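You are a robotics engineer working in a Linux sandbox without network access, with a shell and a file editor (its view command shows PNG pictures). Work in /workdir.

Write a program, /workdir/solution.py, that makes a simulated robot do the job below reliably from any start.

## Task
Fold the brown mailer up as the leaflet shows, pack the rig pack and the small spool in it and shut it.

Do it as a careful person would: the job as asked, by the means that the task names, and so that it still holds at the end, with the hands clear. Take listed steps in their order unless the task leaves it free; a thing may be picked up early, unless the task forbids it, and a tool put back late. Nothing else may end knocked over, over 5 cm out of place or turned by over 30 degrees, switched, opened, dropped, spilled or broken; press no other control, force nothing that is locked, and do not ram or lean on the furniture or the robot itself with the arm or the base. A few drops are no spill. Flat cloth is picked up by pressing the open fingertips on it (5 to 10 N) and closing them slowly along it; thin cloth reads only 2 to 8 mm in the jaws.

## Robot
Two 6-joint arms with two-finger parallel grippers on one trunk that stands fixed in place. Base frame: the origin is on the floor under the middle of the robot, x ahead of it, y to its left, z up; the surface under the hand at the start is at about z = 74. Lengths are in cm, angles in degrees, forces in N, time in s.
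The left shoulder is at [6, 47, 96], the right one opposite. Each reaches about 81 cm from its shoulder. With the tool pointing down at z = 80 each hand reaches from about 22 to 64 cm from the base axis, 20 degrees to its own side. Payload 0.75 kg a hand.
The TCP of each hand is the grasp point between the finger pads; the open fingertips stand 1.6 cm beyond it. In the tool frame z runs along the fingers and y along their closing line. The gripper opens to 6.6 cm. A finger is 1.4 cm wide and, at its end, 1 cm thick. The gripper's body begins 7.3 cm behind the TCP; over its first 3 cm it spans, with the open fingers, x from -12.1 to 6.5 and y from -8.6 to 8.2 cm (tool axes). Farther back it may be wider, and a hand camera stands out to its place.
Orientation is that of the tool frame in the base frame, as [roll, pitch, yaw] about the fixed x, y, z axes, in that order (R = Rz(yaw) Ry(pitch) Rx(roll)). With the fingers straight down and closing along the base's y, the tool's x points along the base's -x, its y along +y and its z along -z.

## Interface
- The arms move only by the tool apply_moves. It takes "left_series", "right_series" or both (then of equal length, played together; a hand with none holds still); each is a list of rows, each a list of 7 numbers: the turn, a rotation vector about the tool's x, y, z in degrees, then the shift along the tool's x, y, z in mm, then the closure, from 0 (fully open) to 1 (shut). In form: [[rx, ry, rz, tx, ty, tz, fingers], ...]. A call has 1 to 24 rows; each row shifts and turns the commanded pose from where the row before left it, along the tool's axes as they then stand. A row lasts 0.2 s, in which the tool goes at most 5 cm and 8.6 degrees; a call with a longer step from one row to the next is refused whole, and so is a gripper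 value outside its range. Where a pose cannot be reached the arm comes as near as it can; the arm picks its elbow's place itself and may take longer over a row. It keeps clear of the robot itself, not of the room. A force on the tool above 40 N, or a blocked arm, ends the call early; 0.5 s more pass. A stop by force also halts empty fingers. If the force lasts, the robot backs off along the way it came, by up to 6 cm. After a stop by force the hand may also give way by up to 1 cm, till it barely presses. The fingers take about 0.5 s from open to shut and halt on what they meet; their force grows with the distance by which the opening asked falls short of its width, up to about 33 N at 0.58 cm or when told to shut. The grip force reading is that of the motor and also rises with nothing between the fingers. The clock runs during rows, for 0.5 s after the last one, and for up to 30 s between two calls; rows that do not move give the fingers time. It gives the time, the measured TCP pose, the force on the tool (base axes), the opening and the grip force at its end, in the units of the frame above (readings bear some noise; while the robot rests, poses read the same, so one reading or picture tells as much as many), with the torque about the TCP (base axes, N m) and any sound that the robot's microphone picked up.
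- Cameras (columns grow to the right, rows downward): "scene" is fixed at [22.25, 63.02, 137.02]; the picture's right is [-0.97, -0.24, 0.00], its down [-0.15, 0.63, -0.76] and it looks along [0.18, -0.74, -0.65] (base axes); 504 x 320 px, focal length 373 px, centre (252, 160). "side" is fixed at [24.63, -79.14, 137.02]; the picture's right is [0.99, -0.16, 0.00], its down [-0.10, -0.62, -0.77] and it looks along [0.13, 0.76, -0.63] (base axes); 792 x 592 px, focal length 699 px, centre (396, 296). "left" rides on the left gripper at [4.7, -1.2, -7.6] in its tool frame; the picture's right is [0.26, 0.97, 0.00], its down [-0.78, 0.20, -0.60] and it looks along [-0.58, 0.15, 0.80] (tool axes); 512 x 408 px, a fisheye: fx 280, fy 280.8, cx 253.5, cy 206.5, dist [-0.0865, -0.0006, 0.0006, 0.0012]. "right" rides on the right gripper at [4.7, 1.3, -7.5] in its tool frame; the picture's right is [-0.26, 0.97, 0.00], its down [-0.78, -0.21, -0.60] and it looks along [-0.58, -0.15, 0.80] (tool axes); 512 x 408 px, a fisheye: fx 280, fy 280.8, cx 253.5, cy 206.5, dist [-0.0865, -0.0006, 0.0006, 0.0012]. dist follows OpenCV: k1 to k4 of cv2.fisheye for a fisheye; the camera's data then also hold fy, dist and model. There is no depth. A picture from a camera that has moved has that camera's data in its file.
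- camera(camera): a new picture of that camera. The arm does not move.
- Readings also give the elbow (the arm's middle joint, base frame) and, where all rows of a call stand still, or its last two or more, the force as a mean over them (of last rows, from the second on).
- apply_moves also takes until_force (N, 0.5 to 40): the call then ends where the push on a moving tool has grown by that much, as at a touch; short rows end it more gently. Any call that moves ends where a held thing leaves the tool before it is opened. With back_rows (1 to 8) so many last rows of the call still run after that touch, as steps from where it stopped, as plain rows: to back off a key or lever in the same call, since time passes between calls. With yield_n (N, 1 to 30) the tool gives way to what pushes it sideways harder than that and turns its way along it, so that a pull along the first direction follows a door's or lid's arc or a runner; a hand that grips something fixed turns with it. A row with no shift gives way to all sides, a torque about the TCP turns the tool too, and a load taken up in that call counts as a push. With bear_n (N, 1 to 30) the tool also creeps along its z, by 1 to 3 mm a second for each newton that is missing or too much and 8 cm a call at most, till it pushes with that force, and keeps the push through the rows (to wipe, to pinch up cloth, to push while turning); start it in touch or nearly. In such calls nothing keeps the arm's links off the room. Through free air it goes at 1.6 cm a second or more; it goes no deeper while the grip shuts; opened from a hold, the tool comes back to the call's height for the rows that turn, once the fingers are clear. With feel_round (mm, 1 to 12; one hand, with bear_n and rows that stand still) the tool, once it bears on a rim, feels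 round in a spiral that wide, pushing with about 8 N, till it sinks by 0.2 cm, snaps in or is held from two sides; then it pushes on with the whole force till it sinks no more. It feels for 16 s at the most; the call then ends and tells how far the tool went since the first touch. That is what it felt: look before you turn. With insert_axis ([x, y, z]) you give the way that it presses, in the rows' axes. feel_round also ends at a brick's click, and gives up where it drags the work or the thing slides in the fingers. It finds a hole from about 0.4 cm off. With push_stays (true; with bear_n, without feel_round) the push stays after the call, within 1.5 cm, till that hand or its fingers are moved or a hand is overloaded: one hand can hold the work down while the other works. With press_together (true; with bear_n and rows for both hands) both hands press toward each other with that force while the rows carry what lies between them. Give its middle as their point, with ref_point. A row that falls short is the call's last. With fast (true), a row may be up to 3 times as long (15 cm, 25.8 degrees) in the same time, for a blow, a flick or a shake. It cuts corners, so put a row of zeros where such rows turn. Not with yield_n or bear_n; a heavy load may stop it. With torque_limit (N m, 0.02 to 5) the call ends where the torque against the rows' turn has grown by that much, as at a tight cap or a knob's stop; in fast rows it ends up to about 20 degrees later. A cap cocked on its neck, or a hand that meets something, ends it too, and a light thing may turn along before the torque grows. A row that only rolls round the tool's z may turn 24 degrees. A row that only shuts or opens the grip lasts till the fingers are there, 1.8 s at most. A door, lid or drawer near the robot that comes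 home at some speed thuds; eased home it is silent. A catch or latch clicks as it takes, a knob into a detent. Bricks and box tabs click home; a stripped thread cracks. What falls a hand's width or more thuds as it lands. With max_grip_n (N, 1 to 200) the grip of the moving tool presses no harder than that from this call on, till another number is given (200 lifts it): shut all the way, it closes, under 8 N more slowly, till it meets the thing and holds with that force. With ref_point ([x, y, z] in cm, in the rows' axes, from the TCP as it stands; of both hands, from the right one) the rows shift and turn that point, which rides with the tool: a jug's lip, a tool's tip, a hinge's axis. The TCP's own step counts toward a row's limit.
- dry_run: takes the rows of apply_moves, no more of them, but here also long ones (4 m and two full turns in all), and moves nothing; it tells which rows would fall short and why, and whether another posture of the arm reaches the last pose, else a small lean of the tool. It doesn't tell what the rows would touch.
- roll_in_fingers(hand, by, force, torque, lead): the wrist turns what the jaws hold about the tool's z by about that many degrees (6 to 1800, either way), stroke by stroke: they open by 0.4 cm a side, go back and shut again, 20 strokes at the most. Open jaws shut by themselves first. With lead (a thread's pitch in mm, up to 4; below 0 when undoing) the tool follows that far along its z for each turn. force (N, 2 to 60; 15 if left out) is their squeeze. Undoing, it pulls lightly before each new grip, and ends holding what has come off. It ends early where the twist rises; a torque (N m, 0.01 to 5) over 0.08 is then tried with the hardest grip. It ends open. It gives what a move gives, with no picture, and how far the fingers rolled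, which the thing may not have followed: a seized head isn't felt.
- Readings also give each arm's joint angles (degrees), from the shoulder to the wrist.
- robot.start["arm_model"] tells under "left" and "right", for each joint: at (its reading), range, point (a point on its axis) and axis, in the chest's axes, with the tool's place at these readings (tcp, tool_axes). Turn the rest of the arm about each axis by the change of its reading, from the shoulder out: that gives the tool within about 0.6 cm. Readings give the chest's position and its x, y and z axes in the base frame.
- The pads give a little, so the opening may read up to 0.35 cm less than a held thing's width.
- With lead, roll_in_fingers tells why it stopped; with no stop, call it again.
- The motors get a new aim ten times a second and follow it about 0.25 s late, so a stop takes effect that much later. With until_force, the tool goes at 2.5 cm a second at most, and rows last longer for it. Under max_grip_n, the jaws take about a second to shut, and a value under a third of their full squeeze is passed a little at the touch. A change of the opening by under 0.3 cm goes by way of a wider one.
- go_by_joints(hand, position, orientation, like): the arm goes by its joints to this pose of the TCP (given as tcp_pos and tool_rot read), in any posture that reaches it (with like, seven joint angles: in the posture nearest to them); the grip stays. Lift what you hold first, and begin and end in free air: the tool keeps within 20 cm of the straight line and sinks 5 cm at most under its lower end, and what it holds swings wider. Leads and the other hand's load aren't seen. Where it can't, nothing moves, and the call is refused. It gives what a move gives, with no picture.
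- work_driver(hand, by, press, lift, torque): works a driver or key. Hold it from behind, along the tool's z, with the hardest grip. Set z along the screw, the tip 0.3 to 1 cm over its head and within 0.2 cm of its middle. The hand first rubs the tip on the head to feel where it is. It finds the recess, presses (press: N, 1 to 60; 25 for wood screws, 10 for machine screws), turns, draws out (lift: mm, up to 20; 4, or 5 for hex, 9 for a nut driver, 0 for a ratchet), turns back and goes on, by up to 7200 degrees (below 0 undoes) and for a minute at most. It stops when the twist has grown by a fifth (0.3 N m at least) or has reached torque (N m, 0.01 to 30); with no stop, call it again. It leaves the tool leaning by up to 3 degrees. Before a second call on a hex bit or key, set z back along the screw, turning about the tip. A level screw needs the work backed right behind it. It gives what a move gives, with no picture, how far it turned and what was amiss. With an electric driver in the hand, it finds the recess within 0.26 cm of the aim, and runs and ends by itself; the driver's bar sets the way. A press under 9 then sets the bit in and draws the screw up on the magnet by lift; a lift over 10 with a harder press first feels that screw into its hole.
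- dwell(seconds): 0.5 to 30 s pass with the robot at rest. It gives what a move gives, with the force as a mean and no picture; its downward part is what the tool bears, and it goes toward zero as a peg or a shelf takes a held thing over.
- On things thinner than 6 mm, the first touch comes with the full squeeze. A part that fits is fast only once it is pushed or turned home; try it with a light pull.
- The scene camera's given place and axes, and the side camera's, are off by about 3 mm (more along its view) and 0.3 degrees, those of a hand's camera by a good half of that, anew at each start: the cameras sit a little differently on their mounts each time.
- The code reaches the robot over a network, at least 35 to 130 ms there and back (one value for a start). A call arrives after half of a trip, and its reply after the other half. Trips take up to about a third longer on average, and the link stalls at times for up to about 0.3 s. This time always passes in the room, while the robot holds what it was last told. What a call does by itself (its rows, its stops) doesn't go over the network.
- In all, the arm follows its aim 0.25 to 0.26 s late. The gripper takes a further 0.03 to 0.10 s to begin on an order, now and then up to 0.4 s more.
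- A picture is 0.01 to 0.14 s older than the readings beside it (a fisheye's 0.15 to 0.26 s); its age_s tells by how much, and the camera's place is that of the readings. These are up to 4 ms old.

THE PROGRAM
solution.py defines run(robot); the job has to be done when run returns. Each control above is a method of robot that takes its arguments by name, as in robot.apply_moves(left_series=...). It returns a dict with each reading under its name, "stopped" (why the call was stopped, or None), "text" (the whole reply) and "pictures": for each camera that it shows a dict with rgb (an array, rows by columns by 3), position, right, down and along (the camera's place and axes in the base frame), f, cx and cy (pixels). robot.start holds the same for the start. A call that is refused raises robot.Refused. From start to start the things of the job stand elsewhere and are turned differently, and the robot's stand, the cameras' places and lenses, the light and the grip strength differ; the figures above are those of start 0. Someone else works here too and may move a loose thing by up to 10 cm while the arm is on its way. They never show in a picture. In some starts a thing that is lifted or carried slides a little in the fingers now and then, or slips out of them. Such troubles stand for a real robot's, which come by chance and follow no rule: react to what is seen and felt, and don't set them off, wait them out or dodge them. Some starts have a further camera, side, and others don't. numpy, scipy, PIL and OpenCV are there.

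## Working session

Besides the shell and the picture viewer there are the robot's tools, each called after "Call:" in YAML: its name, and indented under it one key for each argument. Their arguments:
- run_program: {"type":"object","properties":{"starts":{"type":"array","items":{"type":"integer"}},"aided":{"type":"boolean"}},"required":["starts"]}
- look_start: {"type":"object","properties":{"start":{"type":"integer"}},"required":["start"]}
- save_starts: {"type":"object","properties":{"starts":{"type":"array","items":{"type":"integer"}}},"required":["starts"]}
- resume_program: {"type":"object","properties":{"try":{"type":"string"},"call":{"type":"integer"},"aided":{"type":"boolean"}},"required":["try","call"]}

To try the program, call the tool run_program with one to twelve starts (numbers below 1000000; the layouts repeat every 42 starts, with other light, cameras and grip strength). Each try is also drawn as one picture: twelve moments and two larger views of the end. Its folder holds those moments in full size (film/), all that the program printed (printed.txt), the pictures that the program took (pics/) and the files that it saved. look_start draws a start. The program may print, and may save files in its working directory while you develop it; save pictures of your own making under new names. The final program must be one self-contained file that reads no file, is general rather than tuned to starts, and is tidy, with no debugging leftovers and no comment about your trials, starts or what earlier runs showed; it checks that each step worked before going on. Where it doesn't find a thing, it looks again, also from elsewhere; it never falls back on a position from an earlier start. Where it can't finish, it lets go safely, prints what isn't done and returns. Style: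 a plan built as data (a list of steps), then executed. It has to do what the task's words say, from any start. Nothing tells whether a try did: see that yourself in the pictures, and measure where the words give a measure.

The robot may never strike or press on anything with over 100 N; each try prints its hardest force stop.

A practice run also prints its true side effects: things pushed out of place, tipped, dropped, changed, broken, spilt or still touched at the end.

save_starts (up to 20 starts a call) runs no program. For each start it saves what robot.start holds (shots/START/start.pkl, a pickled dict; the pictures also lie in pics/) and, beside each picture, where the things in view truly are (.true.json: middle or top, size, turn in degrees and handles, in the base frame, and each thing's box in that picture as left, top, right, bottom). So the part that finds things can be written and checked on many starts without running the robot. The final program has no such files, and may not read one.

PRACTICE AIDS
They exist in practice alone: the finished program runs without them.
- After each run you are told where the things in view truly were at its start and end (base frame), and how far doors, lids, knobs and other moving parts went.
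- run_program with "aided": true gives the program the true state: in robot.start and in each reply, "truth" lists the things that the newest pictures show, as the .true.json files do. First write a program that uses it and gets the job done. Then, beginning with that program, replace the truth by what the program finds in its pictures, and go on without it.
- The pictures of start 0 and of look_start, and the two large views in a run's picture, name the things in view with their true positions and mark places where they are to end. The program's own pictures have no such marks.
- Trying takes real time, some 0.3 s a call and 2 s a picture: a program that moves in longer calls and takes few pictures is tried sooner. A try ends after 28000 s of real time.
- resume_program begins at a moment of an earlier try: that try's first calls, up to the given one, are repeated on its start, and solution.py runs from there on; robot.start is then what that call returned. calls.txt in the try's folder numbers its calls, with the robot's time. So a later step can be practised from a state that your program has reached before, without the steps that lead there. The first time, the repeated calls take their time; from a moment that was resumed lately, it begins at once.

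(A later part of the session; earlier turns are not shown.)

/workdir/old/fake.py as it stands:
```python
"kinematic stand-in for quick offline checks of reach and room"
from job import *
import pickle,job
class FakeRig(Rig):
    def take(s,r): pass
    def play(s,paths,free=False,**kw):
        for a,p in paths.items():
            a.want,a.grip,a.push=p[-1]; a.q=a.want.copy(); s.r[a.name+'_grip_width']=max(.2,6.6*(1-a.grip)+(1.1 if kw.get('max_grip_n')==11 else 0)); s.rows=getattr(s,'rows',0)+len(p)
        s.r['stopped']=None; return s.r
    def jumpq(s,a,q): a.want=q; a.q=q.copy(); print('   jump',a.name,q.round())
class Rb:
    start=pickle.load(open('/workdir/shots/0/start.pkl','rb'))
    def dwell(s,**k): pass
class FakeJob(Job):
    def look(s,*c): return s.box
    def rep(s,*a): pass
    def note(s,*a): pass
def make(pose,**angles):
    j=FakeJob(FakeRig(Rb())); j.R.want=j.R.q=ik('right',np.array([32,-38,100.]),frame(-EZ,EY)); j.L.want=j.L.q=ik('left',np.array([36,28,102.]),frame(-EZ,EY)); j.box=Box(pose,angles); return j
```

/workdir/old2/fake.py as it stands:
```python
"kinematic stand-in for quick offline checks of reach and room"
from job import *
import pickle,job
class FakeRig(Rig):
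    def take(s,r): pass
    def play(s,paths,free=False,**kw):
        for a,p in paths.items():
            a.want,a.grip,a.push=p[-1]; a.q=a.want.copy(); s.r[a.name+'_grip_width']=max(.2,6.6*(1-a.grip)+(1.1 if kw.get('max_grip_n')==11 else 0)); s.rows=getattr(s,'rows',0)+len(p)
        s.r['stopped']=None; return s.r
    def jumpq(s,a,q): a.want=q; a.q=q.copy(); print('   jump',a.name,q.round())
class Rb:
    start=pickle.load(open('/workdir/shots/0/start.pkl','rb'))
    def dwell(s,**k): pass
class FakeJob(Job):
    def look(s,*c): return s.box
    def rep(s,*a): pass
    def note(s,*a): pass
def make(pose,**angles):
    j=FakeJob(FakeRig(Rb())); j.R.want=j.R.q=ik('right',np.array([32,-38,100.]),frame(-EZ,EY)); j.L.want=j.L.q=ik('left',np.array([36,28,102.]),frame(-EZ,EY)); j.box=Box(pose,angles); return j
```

```bash
cd /workdir && cat parts/2_model.py && cat harness.py && cat tools/lid.py && cat solution.py
```

```text
# ---------------------------------------------------------------- shapes

SIDE = {'L': -1, 'R': 1}
CARD = .3


def mirrored(points):
    return [(-x, y) for x, y in points[::-1]]


def blank():
    """The outline of each panel in the flat blank, and the hinges as (parent, point, way out)."""
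    halves = {'base': [(8.83, -5.15), (8.83, 5.15)], 'front': [(8.5, -10.95), (8.5, -5.15)],
              'back': [(8.5, 5.15), (8.5, 10.95)], 'lid': [(7.68, 10.95), (7.68, 20.96)],
              'tuck': [(7.3, 20.96), (7.3, 24), (7, 25.1), (6.2, 25.9), (5.1, 26.2)]}
    outlines = {name: half + mirrored(half) for name, half in halves.items()}
    hinges = {'front': ('base', (0, -5.15), (0, -1)), 'back': ('base', (0, 5.15), (0, 1)),
              'lid': ('back', (0, 10.95), (0, 1)), 'tuck': ('lid', (0, 20.96), (0, 1))}
    ear = [(8.5, 5.5), (13.1, 5.5), (13.3, 6), (13.3, 9.2), (10.8, 10.65), (8.5, 10.8)]
    paired = {'back_ear': ('back', ear), 'front_ear': ('front', [(x, -y) for x, y in ear[::-1]]),
              'outer': ('base', [(8.83, -5.3), (14.62, -5.3), (14.62, 5.3), (8.83, 5.3)]),
              'top': ('outer{}', [(14.62, -4.95), (15.31, -4.95), (15.31, 4.95), (14.62, 4.95)]),
              'inner': ('top{}', [(15.31, -4.92), (20.95, -4.6), (20.95, 4.6), (15.31, 4.92)]),
              'wing': ('lid', [(7.68, 11.1), (9, 11.55), (10.3, 12.4), (11.5, 13.7), (12.7, 15.5), (12.7, 18.65),
                               (7.68, 20.4)])}
    for (name, (parent, points)), (side, sign) in product(paired.items(), SIDE.items()):
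        outlines[name + side] = points if sign > 0 else mirrored(points)
        hinges[name + side] = parent.format(side), (sign * points[0][0], 0), (sign, 0)
    return {name: np.array(points, float) for name, points in outlines.items()}, hinges


OUTLINES, HINGES = blank()
PANELS = list(OUTLINES)


def borders():
    """For each panel the lines (nx, ny, -d) that bound it."""
    lines = np.zeros((len(PANELS), 10, 3), np.float32)
    for row, points in zip(lines, OUTLINES.values()):
        out = unit(np.roll(points, -1, 0) - points)[:, ::-1] * [1, -1]
        row[:] = np.resize(np.c_[out, -(out * points).sum(1)], row.shape)
    return lines


BORDERS = borders()


def beyond(flat, panels=slice(None)):
    """How far points (panel, point, xy) lie outside their panels' outlines."""
    lines = BORDERS[panels]
    return (lines[..., :2] @ np.swapaxes(flat[..., :2], -1, -2) + lines[..., 2:]).max(-2)


def rest_after(angle):
    """Where a crease springs back to after it was held at an angle."""
    return .635 * np.sign(angle) * max(abs(angle) - 15, 0)


class Box:
    """The mailer: its pose (x, y, yaw) and its hinge angles. Three more entries tell how it is
    held: lift, tip (raises the right end) and rock (raises the front)."""

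    def __init__(self, pose, angles=()):
        self.pose = np.array(pose, float)
        self.angles = {**dict.fromkeys([*HINGES, 'lift', 'tip', 'rock'], 0.), **dict(angles)}
        tip, rock = self['tip'], self['rock']
        self.R = turn(EZ * self.pose[2]) @ turn([-rock, -tip, 0])
        self.origin = np.array([*self.pose[:2], TABLE + self['lift'] + 8.98 * abs(sind(tip)) + 5.3 * abs(sind(rock))])
        self.placed = {'base': (self.R, self.at(0, 0, CARD / 2))}

    def __getitem__(self, name):
        return self.angles[name]

    def at(self, x, y, z):
        return self.R @ [x, y, z] + self.origin

    def folded(self, **angles):
        return Box(self.pose, {**self.angles, **angles})

    def moved(self, pose):
        return Box(pose, self.angles)

    def panel(self, name):
        """The rotation and shift that take the flat blank's points to this panel's place."""
        if name not in self.placed:
            parent, (x, y), (dx, dy) = HINGES[name]
            R, shift = self.panel(parent)
            folded = R @ turn([dy * self[name], -dx * self[name], 0])
            self.placed[name] = folded, shift + (R - folded) @ [x, y, 0]
        return self.placed[name]

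    def on(self, name, x, y, z=0):
        R, shift = self.panel(name)
        return R @ [x, y, z] + shift

    @cached_property
    def frames(self):
        return tuple(np.array(column, np.float32) for column in zip(*map(self.panel, PANELS)))

    def rim(self):
        """Points along all panels' edges; the base's come first."""
        return np.vstack([np.linspace(points, np.roll(points, 1, 0), 4, endpoint=False).reshape(-1, 2)
                          @ self.panel(name)[0][:, :2].T + self.panel(name)[1] for name, points in OUTLINES.items()])

    def tool(self, *args):
        return self.R @ hand_axes(*args)

    def pinch(self, name, at, azimuth, sign):
        """A hand that lies in a panel's plane and comes from an azimuth of the flat blank."""
        R = self.panel(name)[0]
        return self.on(name, *at), frame(-R @ heading(azimuth), sign * R[:, 2])

    def distance(self, points, but=()):
        chosen = [i for i, name in enumerate(PANELS) if name not in but]
        R, shift = (column[chosen] for column in self.frames)
        flat = (points.astype(np.float32) - shift[:, None]) @ R
        return np.hypot(np.maximum(beyond(flat, chosen), 0), np.maximum(abs(flat[..., 2]) - CARD / 2, 0)).min()

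    def contains(self, point):
        return (abs((point - self.origin) @ self.R - [0, 0, 2]) < [7, 4, 2]).all()

    def apart(self, other):
        """How far the mailer's ends lie from those of another state."""
        return length(self.pose[:2] - other.pose[:2]) + abs(wrap(self.pose[2] - other.pose[2])) / 5

    def toward(self, *states, count=None):
        """Close states from this one through the given ones."""
        out = []
        for a, b in zip((self,) + states, states):
            move, change = b.pose - a.pose, {name: b[name] - a[name] for name in a.angles}
            n = count or int(max(length(move[:2]) / 1.5, abs(move[2]) / 4, max(map(abs, change.values())) / 5)) + 1
            out += [Box(a.pose + move * part, {name: a[name] + change[name] * part for name in change})
                    for part in np.arange(1, n + 1) / n]
        return out


def skin(a, b, step):
    """Points on the solid between two rectangles (x0, x1, y0, y1, z)."""
    layers, points = np.linspace(a, b, int(abs(b[4] - a[4]) / step) + 2), []
    for i, (x0, x1, y0, y1, z) in enumerate(layers):
        xs, ys = (np.linspace(lo, hi, int((hi - lo) / step) + 2) for lo, hi in ((x0, x1), (y0, y1)))
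        points += [(x, y, z) for x, y in product(xs, ys) if i in (0, len(layers) - 1) or x in (x0, x1) or y in (y0, y1)]
    return np.array(points)


BODY = np.vstack([skin((-2, 2, -7.6, 7.6, -9.4), (-2, 2, -7.6, 7.6, -11.6), 1.4),
                  skin((-3, 3, -2.6, 2.6, -11.6), (-3, 3, -2.6, 2.6, -24), 2.2),
                  skin((3.5, 6.3, -2.3, 2.3, -9), (3.5, 6.6, -2.3, 2.3, -12), 1.6),
                  skin((-10.9, -10.2, -2.3, 2.3, -10), (-12.1, -6, -2.3, 2.3, -12.2), 1.6),
                  skin((-12.1, -3, -2.3, 2.3, -12.6), (-7, -3, -2.3, 2.3, -16.3), 2)])
FINGER = np.vstack([skin((-.67, .67, 0, .85, 0), (-2.4, 2.4, 0, 2.2, -6.3), .9),
                    skin((-2.4, 2.4, 0, 2.3, -7), (-2.2, 2.2, 0, 2.5, -9), 1.3)])
SHUT_FINGERS = np.vstack([FINGER, FINGER * [1, -1, 1]])


def hand_points(p, R, gap, without=-1):
    """Points on the hand, without so much of the fingers' ends."""
    finger = FINGER[FINGER[:, 2] < -without] + [0, gap / 2, 0]
    return np.vstack([BODY, finger, finger * [1, -1, 1]]) @ R.T + p


def forearm_points(arm, q):
    _, points, _ = chain(arm.name, q + arm.errors[:6])
    return np.linspace(points[3], points[2], 14) + arm.errors[6:9]


def off_stand(points):
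    """How far the points keep from the robot's own stand."""
    return np.maximum(points[:, 0] - 18, points[:, 2] - 83.7).min()


def lowest(R, gap=0):
    """How far the fingertips' lowest corner lies under their middle."""
    return .67 * abs(R[2, 0]) + (.8 + gap / 2) * abs(R[2, 1])


def touching(box, name, at, R, off=0, fingers=SHUT_FINGERS):
    """The place from which fingers touch a panel's outer face near a point."""
    flat = fingers @ R.T @ box.panel(name)[0] + [*at, 0]
    over = beyond(flat, PANELS.index(name)) < 0
    return box.on(name, *at, -CARD / 2 - off - flat[over, 2].max())


def behind(edge, inward, up, slope, depth, R, gap=0, off=0):
    """The place from which the leading fingertip touches a sloping plane from behind,
    at some depth under an edge that lies in that plane."""
    normal, along = inward * sind(slope) + up * cosd(slope), cross(inward, up)
    across = R[:, 1] * np.sign(R[:, 1] @ inward + 1e-9)
    corners = [across * y + R[:, 0] * x for y in (gap / 2 + .85, gap / 2 if gap else -.85) for x in (-.67, .67)]
    corner = max(corners, key=lambda c: c @ normal)
    return edge - depth * (up * sind(slope) - inward * cosd(slope)) - off * normal - corner + (corner @ along) * along


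"development only: runs mailer.py with logging, checkpoints and (optionally) the truth in place of vision"
import sys,os,time,pickle,copy,traceback
sys.path.insert(0,'/workdir')
import mailer
from mailer import *
np.set_printoptions(precision=1,suppress=True,linewidth=200)
NAMES={'front wall':'front','back wall':'back','lid':'lid','tuck flap':'tuck'}
for w,s in(('left','L'),('right','R')):
    NAMES.update({f'{w} front ear':'front_ear'+s,f'{w} back ear':'back_ear'+s,f'{w} lid wing':'wing'+s,f'{w} outer wall':'outer'+s,f'{w} wall top':'top'+s,f'{w} inner wall':'inner'+s})
short=lambda n:n.replace('front_ear','fe').replace('back_ear','be').replace('outer','o').replace('inner','i').replace('top','t').replace('wing','w')
def log(*a):
    with open('log.txt','a') as f: print(*a,file=f)
class Proxy:
    def __init__(s,robot,calls=0):
        s.robot,s.start,s.Refused,s.calls,s.truth,s.time,s.pics=robot,robot.start,robot.Refused,calls,{},0,[]; s.note(robot.start); s.wait=0; s.peak=0
    def note(s,r):
        for t in r.get('truth') or []: s.truth[t['name']]=dict(t,call=s.calls)
        s.time=r.get('time',s.time)
    shown={}; nth=0
    def trace(s,r,kw):
        h='left' if 'left_series' in kw else 'right'; b=s.job.box; A={NAMES[t['name'][13:]]:t['now'] for t in r.get('truth') or [] if 'now' in t and t['name'][13:] in NAMES}
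        new={k:v for k,v in A.items() if abs(v-s.shown.get(k,0))>2}; s.shown={**s.shown,**new}
        log('    ~%s w%.2f/%.0f'%(h[0],r[h+'_grip_width'],r[h+'_finger_force']),'F%d,%d,%d'%tuple(np.array(r[h+'_ft_force'])@b.R),' '.join(f'{short(k)}={v:.0f}' for k,v in new.items()))
    def fine(s,r):
        j=s.job; b=j.box; a=copy.copy(j.left); a.read(r); p,R=a.pose(a.q); T={t['name'][6:]:t for t in r.get('truth') or [] if t['name'].startswith('brown')}
        f=lambda x:'%.1f,%.1f'%tuple(((np.array(x)-b.origin)@b.R)[1:]); g=lambda n,k='centre':T.get('mailer'+n,{}).get(k)
        ac=R[:,1]*np.sign(R[:,1]@b.R[:,1])*a.width/2; c=lambda n:f(j.offset+g(n,'pivot')) if g(n) else '-'; n=lambda n:'%.0f'%g(n,'now') if g(n) else '-'
        log('    =%d'%s.calls,'%s %s'%(g('','yaw'),g('','tilt')),'lid',n(' lid'),c(' lid'),'tuck',n(' tuck flap'),c(' tuck flap'),'wR',n(' right lid wing'),'| front',f(p-ac),'rear',f(p+ac),'w%.2f/%.0f'%(a.width,r['left_finger_force']),'F%d,%d'%tuple((a.force@b.R)[1:]),'R%.2f/%.0f'%(r['right_grip_width'],r['right_finger_force']))
    def __getattr__(s,name):
        def call(**kw):
            t=time.time(); s.calls+=1
            try: r=getattr(s.robot,name)(**kw)
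            except s.Refused as e: log('    refused',name,str(e)[:110]); raise
            s.wait+=time.time()-t; s.note(r)
            if name=='camera': s.pics.append((s.calls,kw['camera'])); s.nth+=1
            if r.get('stopped'): log('    stop',s.calls,re.sub('the held thing |; the commanded.*|stopped in |the force on the tool passed its limit at |\\(the readings.*','',str(r['stopped']))[:70])
            if TRACE and name=='apply_moves' and (lambda h:r[h+'_grip_width']>.5 and r[h+'_finger_force']>2 or r[h+'_ft_force'][2]>7)('left' if 'left_series' in kw else 'right') and s.job.key.split()[0] in TRACE: s.trace(r,kw)
            if mailer.ROWS<24 and name in('apply_moves','go_by_joints'): s.fine(r)
            for m in re.findall('heard[^\n]*',r['text']): log('    ',m[7:30])
            return r
        return call
class DevJob(Job):
    use_truth=True; offset=NOTHING; last=NOTHING; shown={}; key=''
    def true_box(s,base,since):
        T={k:t for k,t in s.rig.robot.truth.items() if t['call']>=since}
        if 'brown mailer' not in T: return None,{}
        m=T['brown mailer']; A={NAMES[k[13:]]:t['now'] for k,t in T.items() if 'now' in t and k[13:] in NAMES}
        s.tilt=m['tilt']
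        return Box(s.offset+[*m['centre'][:2],m['yaw']],{**base.angles,**{k:v for k,v in A.items() if abs(v)>1.5 or base[k]}}),A
    def choose(s,arm,*a,**k):
        r=s.chosen=super().choose(arm,*a,**k); return r
    def approach(s,*a,**k):
        try: return super().approach(*a,**k)
        finally: r=s.chosen; sys._getframe(1).f_code.co_name=='present' or log('   ',','.join('%.3g'%v for v in np.hstack(r[2])) if r[2] else '','' if r[0]>.7 else '%.1f %s'%(r[0],r[1][4:10]))
    def begin(s,*a,**k):
        r=super().begin(*a,**k)
        if s.key in FINE: mailer.ROWS=FINE[s.key]; log('    seen',s.box.pose,'lid %.0f tuck %.0f back %.0f'%(s.box['lid'],s.box['tuck'],s.box['back']))
        return r
    def observe(s,states,doubt):
        rb=s.rig.robot; since=rb.calls+1; rb.pics=[]; t0=time.process_time()
        state=dict(states=[(b.pose,b.angles) for b in states],doubt=doubt,arms=copy.deepcopy(s.rig.arms),grips=[g.name for g in s.grips.values()],step=s.key,
                   cameras={n:(c.errors.copy(),c.table,c.table_share) for n,c in s.eyes.cameras.items()})
        try: seen=super().observe(states,doubt); err=None
        except Stuck as e: seen,err=None,e
        true,A=s.true_box(states[0],since)
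        pickle.dump(dict(state,pics=rb.pics,nth=rb.nth,true=true and (true.pose,true.angles),known=A),open('look_%03d.pkl'%since,'wb'))
        ref=true or seen
        if ref:
            new={k:v for k,v in ref.angles.items() if abs(v-s.shown.get(k,0))>2.5}; s.shown={**s.shown,**new}
            off='' if not true else 'LOST' if seen is None else (str(seen.pose-true.pose) if seen.apart(true)>.5 else '')+' '.join(f'{short(k)}{seen[k]-v:+.0f}' for k,v in A.items() if abs(seen[k]-v)>5)
            moved=abs(ref.pose-s.last)@[1,1,.3]>.9; s.last=ref.pose if moved else s.last
            if new or off or moved: log('    @%d'%since,'%.1f,%.1f,%.0f'%tuple(ref.pose) if moved else '',' '.join(f'{short(k)}={v:.0f}' for k,v in new.items()),('TILT%d'%s.tilt if true and s.tilt else ''),'<'+off+'>' if off else '')
        if s.use_truth=='rescue' and true:
            if seen is None or seen.apart(true)>1.5 or max(abs(seen[k]-v) for k,v in A.items() if k[:3] not in('top','inn'))>16: log('    RESCUE'); return true
        elif s.use_truth and true: return true
        if err: raise err
        return seen
    def spot(s,item):
        rb=s.rig.robot; rb.pics=[]; since=rb.calls+1; seen=super().spot(item); t=rb.truth.get(item.name); fresh=t and t['call']>=since
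        place=np.array([*t['centre'],t['yaw']]) if fresh else None
        if fresh and seen is not None:
            e=seen-place; e[3]=0 if item.round else wrap(2*e[3])/2
        log('    item',rb.pics[-1][1],'' if seen is None else seen,'NONE' if seen is None else '<%s>'%e if fresh else '', 'TILT%d'%t['tilt'] if fresh and t.get('tilt') else '', 'inbox '+str((place[:3]-s.box.origin)@s.box.R) if fresh and s.box.contains(place[:3]) else '')
        pickle.dump(dict(arms=copy.deepcopy(s.rig.arms),pics=rb.pics,nth=rb.nth,truth=rb.truth,box=(s.box.pose,s.box.angles),item=item.name,cameras={n:(c.errors.copy(),c.table,c.table_share) for n,c in s.eyes.cameras.items()}),open('item_%03d.pkl'%rb.calls,'wb'))
        return place if s.use_truth and fresh and seen is None else seen
    def off_middle(s,item):
        r=super().off_middle(item); t=s.rig.robot.truth.get(item.name); p,R=s.right.pose(s.right.q)
        log('    inhand',r@s.box.R,'true',(s.offset+t['centre']-p-held_middle(R))@s.box.R if t else ''); return r
    def save(s,name):
        rb=s.rig.robot; s.rig.robot=None; shots=s.eyes.shots; s.eyes.shots=[]; 
        try: pickle.dump(s,open(name,'wb'))
        finally: s.rig.robot=rb; s.eyes.shots=shots
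def wrap_steps():
    for i,stage in enumerate(PLAN):
        for step in stage.steps:
            def act(job,*args,inner=step.act,i=i):
                rb=job.rig.robot; job.key=inner.__name__+''.join(' '+str(getattr(a,'name',a)) for a in args[:1]); job.stage=i
                log(f'{job.key} c{rb.calls}')
                try: inner(job,*args)
                except Stuck as e: log('    STUCK','' if str(e).startswith('stopped') else e); raise
                finally: mailer.ROWS=24
            step.act=act
FINE={}; T0=time.time(); TRACE=[]; mailer.print=lambda *a:None
def go(robot,truth=True,stop=99,resume=None,first=None,trace=()):
    wrap_steps()
    if resume:
        job=pickle.load(open(resume,'rb')); job.rig.robot=Proxy(robot,int(resume[-7:-4])); first=job.stage if first is None else first
    else: job=DevJob(Proxy(robot)); first=0
    job.use_truth=truth; rb=job.rig.robot; rb.job=job; TRACE.extend(trace)
    try:
        for i,stage in list(enumerate(PLAN))[first:stop]:
            if not complete(job,stage): log('FAILED',stage.name); print('FAILED',stage.name); break
        else: log('ALL DONE')
        log(f'end call {rb.calls} t={rb.time:.0f} real={time.time()-T0:.0f}/{rb.wait:.0f}')
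        if stop==99:
            for arm in(job.left,job.right): job.park(arm)
    except Exception: log(traceback.format_exc()); print('CRASH')
    return job
def survey_report(job):
    m=job.rig.robot.truth.get('brown mailer')
    if m: job.offset=(job.box.pose-[*m['centre'][:2],m['yaw']])*[1,1,0]; log('    blank off',job.offset)
    for n,c in job.eyes.cameras.items():
        res=[v.reckoned(c.errors).offset_to(seen.carried(job.box.R,job.box.origin)) for v,seen,_ in job.eyes.shots if v.camera is c]
        log('   ',n,len(res),c.errors,'rms',np.sqrt(np.mean(np.square(res),0)).round(2).tolist() if res else '')
    t=job.table; img=np.dstack([t.to_leaflet==0,t.to_edge>0,t.to_board==0]).astype(np.uint8)*200
    for pose,col in((job.box.pose,(255,255,255)),(job.station(FOLDING,job.box),(0,0,0))):
        for p in job.box.moved(pose).rim(): i,k=np.rint((p[:2]-t.CORNER)/t.CELL).astype(int); img[np.clip(i,0,159),np.clip(k,0,219)]=col
    cv2.imwrite('table.png',img[::-1,::-1])
_survey=Job.survey
def survey(job): _survey(job); survey_report(job)
PLAN[0].steps[0].act=survey
import sys; sys.path.insert(0,'/workdir')
from fake import *
tables=pickle.load(open('/workdir/ck/tables.pkl','rb')); s=int(sys.argv[1])
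for st in sys.argv[2:]:
    mailer.SHUTTING=eval(st); OUT.clear()
    j=make(s,tables[s]); j.box=Box((31.3,10,-92),dict(front=85,back=85,lid=-47,wingR=20,**{k:v for S in 'LR' for k,v in {**side_angles(S,90,92,87),'front_ear'+S:89,'back_ear'+S:89}.items()}))
    j.travel(j.left,j.left.posture(np.array([41,40,102.]),frame(-EZ,EY)))
    print(st,dry(j,len(PLAN)-1),j.box.pose)
    j.box=j.box.folded(lid=46,tuck=64); j.pressed=False
    print(dry(j,len(PLAN)-1),end=' ')
    print('; '.join('%s %.1f %s %s'%(o[0],o[1],o[2][:3],','.join('%.0f'%v for v in np.hstack(o[3])) if o[3] else '') for o in OUT))
import sys; sys.path.insert(0,'/workdir')
from harness import *
def run(robot):
    for st in PLAN: st.rounds=min(st.rounds,3)
    PLAN[-1].rounds=1
    FINE['tuck_in']=4
    go(robot,truth='rescue',trace=['clasp_lid'])
```

```bash
cd /workdir && ls runs | tail -12; cat last.sh; for s in 43 50; do echo "== $s"; sed -n '/^hold_lid/,$p' runs/085_start$s/log.txt | cut -c1-170; done; cat tools/sim2d.py | head -70
```

```text
083_start0
083_start11
083_start21
083_start5
084_start42
084_start44
084_start49
084_start53
085_start43
085_start46
085_start48
085_start50
#!/bin/bash
# last.sh [start] [from-line-pattern]: log of the newest try
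d=$(ls -d /workdir/runs/*_start${1:-*} | tail -1); echo $d; sed -n "/${2:-.}/,\$p" $d/log.txt | sed 's/\[ */[/; s/  */ /g' | awk '/^[a-zA-Z]/{printf "\n%s",$0;next}{printf " ;%s",$0}' | cut -c1-${3:-420}; echo
== 43
hold_lid c406
    170,7.41,1 
    @409  front=84  
    @416 32.9,12.4,-90 front=87 lid=0  
clasp_lid c419
    18,1 
    @422  iR=88  
    ~r w0.82/8 F7,-4,2 wR=172 tR=93 tL=93 beR=89 back=84 iR=86 oR=90 iL=87 oL=90
    ~r w0.68/33 F2,0,1 
    @429 33.4,13.2,-92 wR=172  <tL-8 wR-13>
fold_wing c432
    10,1 
    @434  front=84  <tL-7 wR-11>
    @441  front=87 wL=93  <tL-5 wR-10>
tuck_in c444
    90,12 
    @448 34.3,14.1,-95 front=84 lid=18  <tL-8 wL-5 wR-13>
    seen [ 34.1  14.2 -95.2] lid 19 tuck 0 back 85
    =452 -95.0 0 lid 18 5.9,5.9 tuck 3 3.7,15.6 wR 172 | front 3.5,19.2 rear 9.5,16.6 w6.56/0 F6,0 R0.62/33
    =453 -93.0 0 lid 21 5.3,5.9 tuck 29 2.6,15.5 wR 172 | front 0.6,18.1 rear 6.6,15.5 w6.59/0 F9,2 R0.64/33
    =454 -93.0 0 lid 22 5.4,5.9 tuck 81 2.7,15.5 wR 172 | front -0.5,15.4 rear 5.6,12.9 w6.61/0 F0,5 R0.64/33
    =455 -95.0 1 lid 21 5.9,5.9 tuck 106 3.4,15.6 wR 172 | front -0.1,13.9 rear 4.4,12.0 w4.86/2 F3,4 R0.63/33
    =456 -94.0 0 lid 20 5.9,5.9 tuck 106 3.4,15.5 wR 149 | front -0.1,13.8 rear 4.4,11.9 w4.90/2 F3,2 R3.05/0
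    =457 -94.0 0 lid 21 5.9,5.9 tuck 106 3.3,15.5 wR 108 | front -0.1,13.8 rear 4.4,11.9 w4.90/2 F2,2 R5.46/0
    =458 -94.0 0 lid 21 5.9,5.9 tuck 106 3.3,15.5 wR 104 | front -0.1,13.8 rear 4.4,11.9 w4.87/2 F3,2 R6.57/0
    =459 -94.0 2 lid 36 6.3,5.9 tuck 116 1.6,14.7 wR 103 | front -0.7,12.0 rear 3.5,11.3 w4.25/7 F1,3 R6.57/0
    =460 -94.0 0 lid 46 6.4,5.9 tuck 116 -0.2,13.5 wR 103 | front -1.8,10.5 rear 2.2,10.8 w4.05/8 F2,2 R6.57/0
    =461 -94.0 0 lid 58 6.2,5.9 tuck 116 -1.9,11.8 wR 103 | front -2.8,8.6 rear 1.0,9.8 w3.98/6 F3,0 R6.57/0
    stop 462 row 4 (left hand): left the tool
    =462 -95.0 0 lid 76 7.1,5.9 tuck 93 -2.5,9.0 wR 103 | front -3.5,6.7 rear -0.1,8.5 w3.82/1 F0,1 R6.57/0
    =463 -96.0 0 lid 74 7.4,5.9 tuck 94 -2.0,9.4 wR 103 | front -3.1,6.9 rear 0.2,8.8 w3.82/1 F1,2 R6.57/0
    =464 -95.0 0 lid 73 7.3,5.9 tuck 94 -2.1,9.4 wR 103 | front -3.3,6.7 rear 0.2,8.8 w4.08/1 F1,2 R6.57/0
    =465 -95.0 0 lid 72 7.3,5.9 tuck 94 -2.0,9.6 wR 103 | front -5.1,7.3 rear 1.4,8.5 w6.58/0 F-3,3 R6.57/0
    =466 -95.0 0 lid 82 7.1,5.9 tuck 92 -2.7,8.1 wR 103 | front -5.7,8.2 rear 0.9,7.5 w6.59/1 F1,4 R6.57/0
    =467 -95.0 0 lid 96 6.9,5.9 tuck 83 -3.0,5.5 wR 102 | front -6.0,6.7 rear 0.5,6.0 w6.58/0 F1,7 R6.57/0
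    =469 -95.0 0 lid 96 6.8,5.9 tuck 83 -3.1,5.5 wR 102 | front -6.2,12.2 rear 0.4,11.5 w6.58/0 F0,-1 R6.57/0
    =470 -95.0 0 lid 96 6.8,5.9 tuck 83 -3.1,5.5 wR 102 | front -6.2,14.4 rear 0.4,13.7 w6.58/0 F0,-2 R6.57/0
    @471 35.5,14.6,-95 lid=96 tuck=83 wR=102  <wL-5>
press_lid c474
    90 
    @476    <wL-6>
    @483    <wL-6 tuck+7>
ALL DONE
end call 486 t=688 real=1727/1610
== 50
hold_lid c439
    170,7.41,1 
    @449 32.3,12.4,-90 front=87 lid=0  
clasp_lid c452
    18,-1 
    @455  front=84 TILT1 
    ~r w0.69/10 F8,-3,3 wR=172 tR=89 tL=92 beR=89 back=84 iR=90 oR=89 oL=90 feR=89
    ~r w0.62/33 F6,0,3 
    @462 32.7,13.3,-92 front=87 wR=172  <[0.4 0.3 2.9]wR-170>
    RESCUE
fold_wing c465
    18,1 
    @474  wL=94  
tuck_in c477
    90,12 
    @481 32.8,14.6,-94 front=84 lid=15 TILT1 
    seen [ 32.8  14.6 -94. ] lid 15 tuck 0 back 85
    =485 -94.0 1 lid 15 5.6,6.2 tuck -1 3.9,16.0 wR 172 | front 4.3,19.4 rear 10.3,16.8 w6.60/0 F4,0 R0.57/33
    =486 -92.0 1 lid 19 4.9,6.1 tuck 15 2.5,15.8 wR 172 | front 1.6,18.7 rear 7.7,16.2 w6.56/0 F7,4 R0.58/33
    =487 -92.0 1 lid 20 5.2,6.0 tuck 80 2.8,15.7 wR 172 | front 0.2,15.8 rear 6.2,13.2 w6.60/0 F1,6 R0.58/33
    =488 -94.0 0 lid 18 5.5,6.0 tuck 114 3.4,15.7 wR 172 | front 0.3,13.9 rear 4.6,12.1 w4.66/1 F2,3 R0.59/33
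    =489 -94.0 0 lid 18 5.7,5.9 tuck 111 3.7,15.7 wR 147 | front 0.3,13.9 rear 4.6,12.0 w4.70/2 F2,2 R3.08/0
    =490 -94.0 0 lid 18 5.7,5.9 tuck 111 3.6,15.7 wR 108 | front 0.3,13.9 rear 4.6,12.0 w4.68/1 F2,2 R5.37/0
    =491 -94.0 0 lid 18 5.7,5.9 tuck 111 3.6,15.7 wR 104 | front 0.3,13.9 rear 4.6,12.0 w4.68/2 F2,1 R6.59/0
    stop 492 row 4 (left hand): left the tool
    =492 -93.0 0 lid 28 6.2,5.9 tuck 110 2.4,15.1 wR 103 | front -0.3,13.1 rear 3.9,12.2 w4.25/0 F-3,2 R6.59/0
    =493 -94.0 0 lid 34 6.6,5.9 tuck 116 1.9,14.7 wR 103 | front -0.1,12.3 rear 3.8,11.6 w4.02/2 F0,3 R6.59/0
    =494 -94.0 0 lid 46 6.8,5.9 tuck 106 0.4,13.5 wR 103 | front -1.4,11.2 rear 2.6,11.3 w4.03/2 F0,2 R6.59/0
    =495 -95.0 0 lid 62 7.1,5.9 tuck 99 -1.2,11.4 wR 103 | front -2.4,9.2 rear 1.2,10.1 w3.74/2 F0,1 R6.59/0
    =496 -95.0 0 lid 73 7.2,5.9 tuck 92 -2.0,9.6 wR 103 | front -3.1,7.2 rear 0.4,9.0 w3.87/2 F0,2 R6.59/0
    =497 -95.0 0 lid 76 7.1,5.9 tuck 92 -2.3,9.1 wR 103 | front -3.2,6.5 rear 0.0,8.5 w3.80/0 F0,2 R6.59/0
    =498 -94.0 0 lid 67 6.7,5.9 tuck 89 -2.1,10.5 wR 103 | front -4.8,7.5 rear 1.6,8.8 w6.61/0 F0,10 R6.59/0
    =499 -94.0 0 lid 67 6.7,5.9 tuck 88 -2.2,10.5 wR 103 | front -5.0,9.2 rear 1.6,8.8 w6.61/0 F1,18 R6.59/0
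    stop 500 row 2 (left hand): 45 N 
    =500 -94.0 0 lid 70 6.9,5.9 tuck 84 -2.0,10.4 wR 103 | front -4.7,9.0 rear 1.9,8.8 w6.60/0 F0,4 R6.59/0
    STUCK 
    @503 33.8,14.2,-94 back=90 lid=37 tuck=66 tL=88 iL=91 wR=103  
FAILED folding the wings and the tuck flap in and shutting the lid
end call 506 t=719 real=1791/1666
"2D quasi-static batch model of the lid closure: dofs box y, lid a, tuck t, hand dy dz"
import numpy as np
rad=np.radians; L,T,HY,HZ=10.01,5.24,5.15,5.95
d=lambda ang:np.stack([-np.sin(ang),np.cos(ang)],-1)
cr=lambda r,f:r[...,0]*f[...,1]-r[...,1]*f[...,0]
perp=lambda v:np.stack([-v[...,1],v[...,0]],-1)
def params(n,seed=0,lid=(-30,-15),prop=99):
    r=np.random.default_rng(seed); u=lambda a,b:r.uniform(a,b,n)
    return dict(muf=u(.4,.9),mut=u(.35,.6),W=u(.6,1.2),kl=u(.28,.5),kt=u(.27,.45),dy=u(-.5,.5),dz=u(-.4,.4),dtilt=u(-2,2),a0=u(*lid),t0=u(56,68),ea=u(-6,6),et=u(-10,10),prop=u(0,.9)+prop,wall=u(-5.5,-5.0))
def simulate(P,plan,row=.2,dt=5e-4,k=40.,log=None,hold=0):
    "plan(a,t)-> rows of (y,z,tilt,gap,push); tilt>0: wrist to the front"
    n=len(P['W']); rows=np.array([plan(a,t) for a,t in zip(P['a0']+P['ea'],P['t0']+P['et'])])
    y=np.zeros(n); a=rad(P['a0']); t=rad(P['t0']); ra,rt=a.copy(),t.copy(); h=np.zeros((n,2)); H0=np.array([HY,HZ])
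    ra=.635*(ra-rad(15)) if hold else ra; ta,tt=ra.copy(),rt.copy(); ra0=0*ra if hold else ra.copy(); st=np.zeros((n,16)); sy=np.zeros(n); tmax=rt/.635+rad(15); out=[]; m=int(row/dt)
    for i in range(1,rows.shape[1]):
      prev=None
      for j in range(m):
        c=rows[:,i-1]+(rows[:,i]-rows[:,i-1])*(j+1)/m
        tilt=rad(c[:,2]+P['dtilt']); up=d(tilt); bk=-perp(up); p=c[:,:2]+np.c_[P['dy'],P['dz']]+h; g=c[:,3:4]/2
        H=H0+np.c_[y,0*y]; ul,ut=d(a),d(a+t); A=H+L*ul; E=A+T*ut; Wl=np.c_[y+P['wall']-.15,np.full(n,HZ-.15)]
        ri,fi=p+g*bk,p-g*bk; ro,fo=ri+.85*bk,fi-.85*bk; dn=np.tile([0,-1.],(n,1))
        # point, segment start, direction, length, owner of point, owner of segment (0 box 1 lid 2 tuck 3 hand)
        C=[(ri,H,ul,L,3,1),(ro,H,ul,L,3,1),(fi,H,ul,L,3,1),(ri,A,ut,T,3,2),(fi,A,ut,T,3,2),(fo,A,ut,T,3,2),(A,ri,up,7,1,3),(A,fi,up,7,1,3),(E,fi,up,7,2,3),
           (E,Wl,dn,5.6,2,0),(Wl,A,ut,T,0,2),(Wl,fo,d(tilt+.21),6,0,3),(Wl,fi,-bk,.85,0,3),(fi,Wl,dn,5.6,3,0),(A,ri,bk,.85,1,3),(E,fi,-bk,.85,2,3)]
        pt,s0,u=(np.stack([x[q] for x in C],1) for q in range(3)); ln,op,os=(np.array([x[q] for x in C]) for q in(3,4,5))
        s=((pt-s0)*u).sum(-1); sc=np.clip(s,0,ln); v=pt-s0-sc[...,None]*u; dist=np.sqrt((v*v).sum(-1))+1e-9; nrm=v/dist[...,None]
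        pen=np.maximum(.3-dist,0); N=k*pen*(1+pen/.03*pen/.3); tg=perp(nrm)
        ds=0 if prev is None else (s-prev)*(u*tg).sum(-1); prev=s
        mu=np.where((op==3)|(os==3),P['muf'][:,None],.45); st=np.clip(st-k*ds,-mu*N,mu*N); F=N[...,None]*nrm+st[...,None]*tg
        share=lambda test:(test(op)*1.-test(os))[None]
        Fb=(F*share(lambda o:o<3)[...,None]).sum(1); Ma=(cr(pt-H[:,None],F)*share(lambda o:(o==1)|(o==2))).sum(1); Mt=(cr(pt-A[:,None],F)*share(lambda o:o==2)).sum(1)
        ta=np.maximum(ta,ra0+.635*(a-ra0-rad(15))); ra+=(ta-ra)*dt/1.2; tmax=np.maximum(tmax,t); rt+=(.635*(tmax-rad(15))-rt)*dt/1.2
        Ma=Ma-P['kl']*57.3*(a-ra)-800*np.maximum(a-rad(91),0); Mt=Mt-P['kt']*57.3*(t-rt); Ma=np.sign(Ma)*np.maximum(abs(Ma)-1,0); Mt=np.sign(Mt)*np.maximum(abs(Mt)-1,0)
        Fb[:,0]-=5*np.maximum(y-P["prop"],0); lim=P['mut']*np.maximum(P['W']-Fb[:,1],0); y=y+(i>hold)*dt*np.sign(Fb[:,0])*np.maximum(abs(Fb[:,0])-lim,0)/.12
        a=a+(i>hold)*dt*Ma/6; t=t+dt*Mt/1.2; h=h+dt*(-Fb-np.c_[5*np.maximum(y-P["prop"],0),0*y]-[6,8]*h-np.c_[0*y,c[:,4]])/.5
      out.append(np.c_[y,np.degrees(a),np.degrees(t),Fb,E[:,0]-Wl[:,0],E[:,1]])
    return np.stack(out,1)
def report(o,P,every=3):
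    ok=(o[:,-1,5]>0)&(o[:,-1,1]>84); print('ok %.2f'%ok.mean(),{k:round(float(np.corrcoef(v,ok)[0,1]),2) for k,v in P.items() if 0<ok.mean()<1 and abs(np.corrcoef(v,ok)[0,1])>.2})
    for i in range(0,o.shape[1],every) if every else []:
        q=np.percentile(o[:,i],[5,50,95],0); print(i+1,'y %.1f %.1f %.1f | a %.0f %.0f %.0f | t %.0f %.0f %.0f'%tuple(q[:,:3].T.ravel()),'| F %.1f %.1f'%tuple(q[1,3:5]),'| tip %.1f %.1f z%.1f'%(q[0,5],q[1,5],q[1,6]))
    return ok
```

```bash
cd /workdir && cat /tmp/r.py; cat fake.py; sed -n 1,140p parts/1_base.py
```

```text
import sys; sys.path.insert(0,'/workdir')
from fake import *
tables=pickle.load(open('/workdir/ck/tables.pkl','rb')); s=0
j=make(s,tables[s]); j.park(j.left)
base=dict(front=85,back=87,wingR=103,wingL=95,tuck=60,**{k:v for S in 'LR' for k,v in {**side_angles(S,90,92,87),'front_ear'+S:89,'back_ear'+S:89}.items()})
for pose in [(33,12.5,-90),(36,14.5,-96),(35,13,-94),(34,11,-100),(37,14,-85)]:
    out=[]
    for lid in (25,37,46,54):
        j.box=Box(pose,dict(base,lid=lid))
        def plan(*key):
            return wing_ways(j.box,'R',*key,178)[0],[on_wing(j.box.folded(lid=l),'R',*key,178) for l in (30,15,0)]
        r=j.choose(j.right,plan,list(product((10,4,18,26),(1,-1))),['wingR','lid','tuck']); out.append('%d: %.1f %s %s'%(lid,r[0],r[1][4:9],r[2]))
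    print(pose,' | '.join(out))
print('backstop')
for pose in [(33,12.5,-90),(33,10,-90),(32,10,-100),(33,9,-105),(32,12,-105)]:
    out=[]
    for X in (-2,0,2):
        j.box=Box(pose,dict(base,lid=18,tuck=110))
        def plan(az,tilt,spin):
            R=j.box.tool(az,tilt,spin); p=j.box.at(X,6.6,3.2)
            return [[Way(p+3*j.box.R[:,1],R,0),Way(p,touch=2)]]
        r=j.choose(j.right,plan,list(product((15,25,35),(45,55,65),SPINS))); out.append('%d: %.1f %s %s'%(X,r[0],r[1][4:9],r[2]))
    print(pose,' | '.join(out))
"kinematic stand-in: runs the plan with ideal outcomes, to check reach and room"
import sys,pickle,time; sys.path[:0]=['/workdir','/workdir/tools']
import harness; from harness import *
from common import load
OUT=[]
class Rb:
    class Refused(Exception): pass
class FakeRig(Rig):
    rows_n=holding=0
    def play(s,paths,squeeze=200,**kw):
        for a,p in paths.items():
            a.want,a.gap,a.push=p[-1]; a.q=a.want.copy(); a.width=max(s.holding or .3,a.gap+(1.1 if squeeze<20 else 0)); s.holding=s.holding if a.gap>0 else 0; s.rows_n+=len(p)
    def jump(s,a,q): a.want=q; a.q=q.copy()
    def wait(s,t): pass
mailer.Rig=FakeRig
class FakeJob(Job):
    def observe(s,states,doubt): return states[0]
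    def choose(s,arm,*a,**k):
        r=super().choose(arm,*a,**k); OUT.append((s.key,r[0],r[1][4:],r[2],s.box.pose)); return r
    def spot(s,item): s.rig.holding=item.width; return s.items[item.name]
    def fetch(s,item,place): super().fetch(item,place); s.rig.holding=0; s.items[item.name]=np.r_[s.box.at(item.slot,0,1.15),0]
    def off_middle(s,item): return NOTHING
    def latch(s,arm,side,*k): super().latch(arm,side,*k); s.latched.add(side)
    def find_item(s,item): return s.items[item.name]
class Open:
    def room(s,p): return 9
    room_to_lie=lambda s,r:9
def make(start,table=None):
    d,T=load(start); rb=Rb(); rb.start=d; j=FakeJob(rb); m=T['brown mailer']; j.box=Box([*m['centre'][:2],m['yaw']]); j.table=table or Open(); j.key=''
    j.items={n:np.array([*T[n]['centre'],T[n]['yaw']]) for n in('rig pack','small spool')}
    j.park(j.right); return j
def dry(j,first=1,last=99):
    for stage in PLAN[first:last]:
        for step in stage.steps:
            j.key=step.act.__name__+''.join(' '+str(getattr(a,'name',a)) for a in step.args[:1])
            for j.attempt in range(step.tries):
                if step.done(j): break
                try: step.act(j,*step.args)
                except Stuck as e: return f'{j.key}: {e} at {j.box.pose}'
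            if not step.done(j): return f'{j.key} not done'
if __name__=='__main__':
    j=make(int(sys.argv[1])); t=time.time(); print(dry(j),time.time()-t,j.rig.rows_n)
    for o in OUT: print(o[0],'%.1f'%o[1],o[2],str(o[3]).replace('np.float64',''),o[4])
"""Folds the brown mailer, packs the rig pack and the small spool in it and shuts it.

The job is the list PLAN at the end of this file. Lengths are in cm, angles in degrees,
forces in N. The mailer's own frame has X along its long side, Y toward the lid and Z up,
with the origin on the table under the middle of its base.
"""
import math
import re
from dataclasses import dataclass, field, replace
from functools import cached_property, partial
from itertools import product
from operator import attrgetter

import cv2
import numpy as np
from scipy import ndimage
from scipy.optimize import least_squares
from scipy.spatial import cKDTree
from scipy.spatial.transform import Rotation

EX, EY, EZ = np.eye(3)
NOTHING = np.zeros(3)
TABLE = 74.0
ROWS = 24       # in one call


class Stuck(Exception):
    """A move could not be made, or did not do what it should."""


# ---------------------------------------------------------------- geometry

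def sind(angle):
    return math.sin(math.radians(angle))


def cosd(angle):
    return math.cos(math.radians(angle))


def wrap(angle):
    return (angle + 180) % 360 - 180


def length(v):
    return np.sqrt(np.square(v).sum(-1))


def unit(v):
    return v / (length(v)[..., None] + 1e-12)


def heading(azimuth):
    return np.array([cosd(azimuth), sind(azimuth), 0])


def turn(vector):
    """The rotation matrix of a rotation vector."""
    angle = math.hypot(*vector) + 1e-12
    x, y, z = (float(part) / angle for part in vector)
    s, c = sind(angle), cosd(angle)
    k = 1 - c
    return np.array([[c + k * x * x, k * x * y - s * z, k * x * z + s * y],
                     [k * x * y + s * z, c + k * y * y, k * y * z - s * x],
                     [k * x * z - s * y, k * y * z + s * x, c + k * z * z]])


def turn_of(R):
    return Rotation.from_matrix(R).as_rotvec(degrees=True)


def cross(a, b):
    return np.array([a[1] * b[2] - a[2] * b[1], a[2] * b[0] - a[0] * b[2], a[0] * b[1] - a[1] * b[0]])


def frame(z, y):
    return np.array([cross(y, z), y, z]).T


def hand_axes(azimuth, tilt, spin, lean=0):
    """Fingers down and closing along spin, then tilted so that the wrist moves toward
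    azimuth; lean turns the hand about its closing line and raises its wide side."""
    return turn(heading(azimuth + 90) * tilt) @ frame(-EZ, heading(spin)) @ turn(-EY * lean)


# ---------------------------------------------------------------- the arms

SHOULDER = {'left': np.array([6., 47, 96]), 'right': np.array([6., -47, 96])}
MIRROR = {'left': -1, 'right': 1}
UPPER_ARM, FOREARM, HAND, TIP, OPEN = np.array([5.955, 0, 30]), 30., 19.97, 1.6, 6.6
TOOL = np.array([[0, 0, 1.], [0, 1, 0], [-1, 0, 0]])
LOWEST = np.array([-175, -104, 2, -175, -105, -175.])
HIGHEST = np.array([175, 70, 178, 175, 126, 175.])
STIFFNESS = np.array([2.6, 4.4, 5.5, .9, 1.7, .5])


def chain(hand, q):
    """The axis of each joint, a point on each axis, and the tool's axes."""
    s = MIRROR[hand]
    waist = turn(EZ * s * q[0])
    fore = waist @ turn(EY * (q[1] + q[2] - 90))
    rolled = fore @ turn(EX * s * q[3])
    R = rolled @ turn(EY * q[4]) @ turn(EX * s * q[5]) @ TOOL
    shoulder = SHOULDER[hand]
    elbow = shoulder + waist @ turn(EY * q[1]) @ UPPER_ARM
    wrist = elbow + FOREARM * fore[:, 0]
    axes = [s * EZ, waist[:, 1], waist[:, 1], s * fore[:, 0], rolled[:, 1], s * R[:, 2]]
    return np.array(axes), np.array([shoulder, shoulder, elbow, wrist, wrist, wrist]), R


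def tool_pose(hand, q):
    _, points, R = chain(hand, q)
    return points[3] + HAND * R[:, 2], R


def flipped(q):
    """The other wrist posture for the same tool pose."""
    return np.array([q[0], q[1], q[2], wrap(q[3] + 180), -q[4], wrap(q[5] + 180)])


def joints_for(hand, p, R, near=None):
    s, upper, crank = MIRROR[hand], math.hypot(*UPPER_ARM), math.atan2(UPPER_ARM[0], UPPER_ARM[2])
    x, y, z = (p - HAND * R[:, 2] - SHOULDER[hand]).tolist()
    far = math.hypot(x, y, z)
    if not 5 < far < upper + FOREARM - .04:
        return None
    waist = math.degrees(math.atan2(y, x))
    rise = math.asin(z / far) + math.acos((upper**2 + far**2 - FOREARM**2) / (2 * upper * far))
    shoulder = 90 - math.degrees(crank + rise)
    elbow = 180 + math.degrees(crank - math.acos((upper**2 + FOREARM**2 - far**2) / (2 * upper * FOREARM)))
    M = (turn((0, 0, waist)) @ turn((0, shoulder + elbow - 90, 0))).T @ R @ TOOL.T
    wrist = s * math.atan2(M[1, 0], -M[2, 0]), math.acos(min(1, max(-1, M[0, 0]))), s * math.atan2(M[0, 1], M[0, 2])
    q = np.array([s * waist, shoulder, elbow, *map(math.degrees, wrist)])
    if near is None:
        return q
    return near + min(wrap(q - near), wrap(flipped(q) - near), key=lambda d: abs(d).sum())


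def leeway(postures):
    """Degrees left to a joint's limit, a stretched elbow or a straight wrist."""
```

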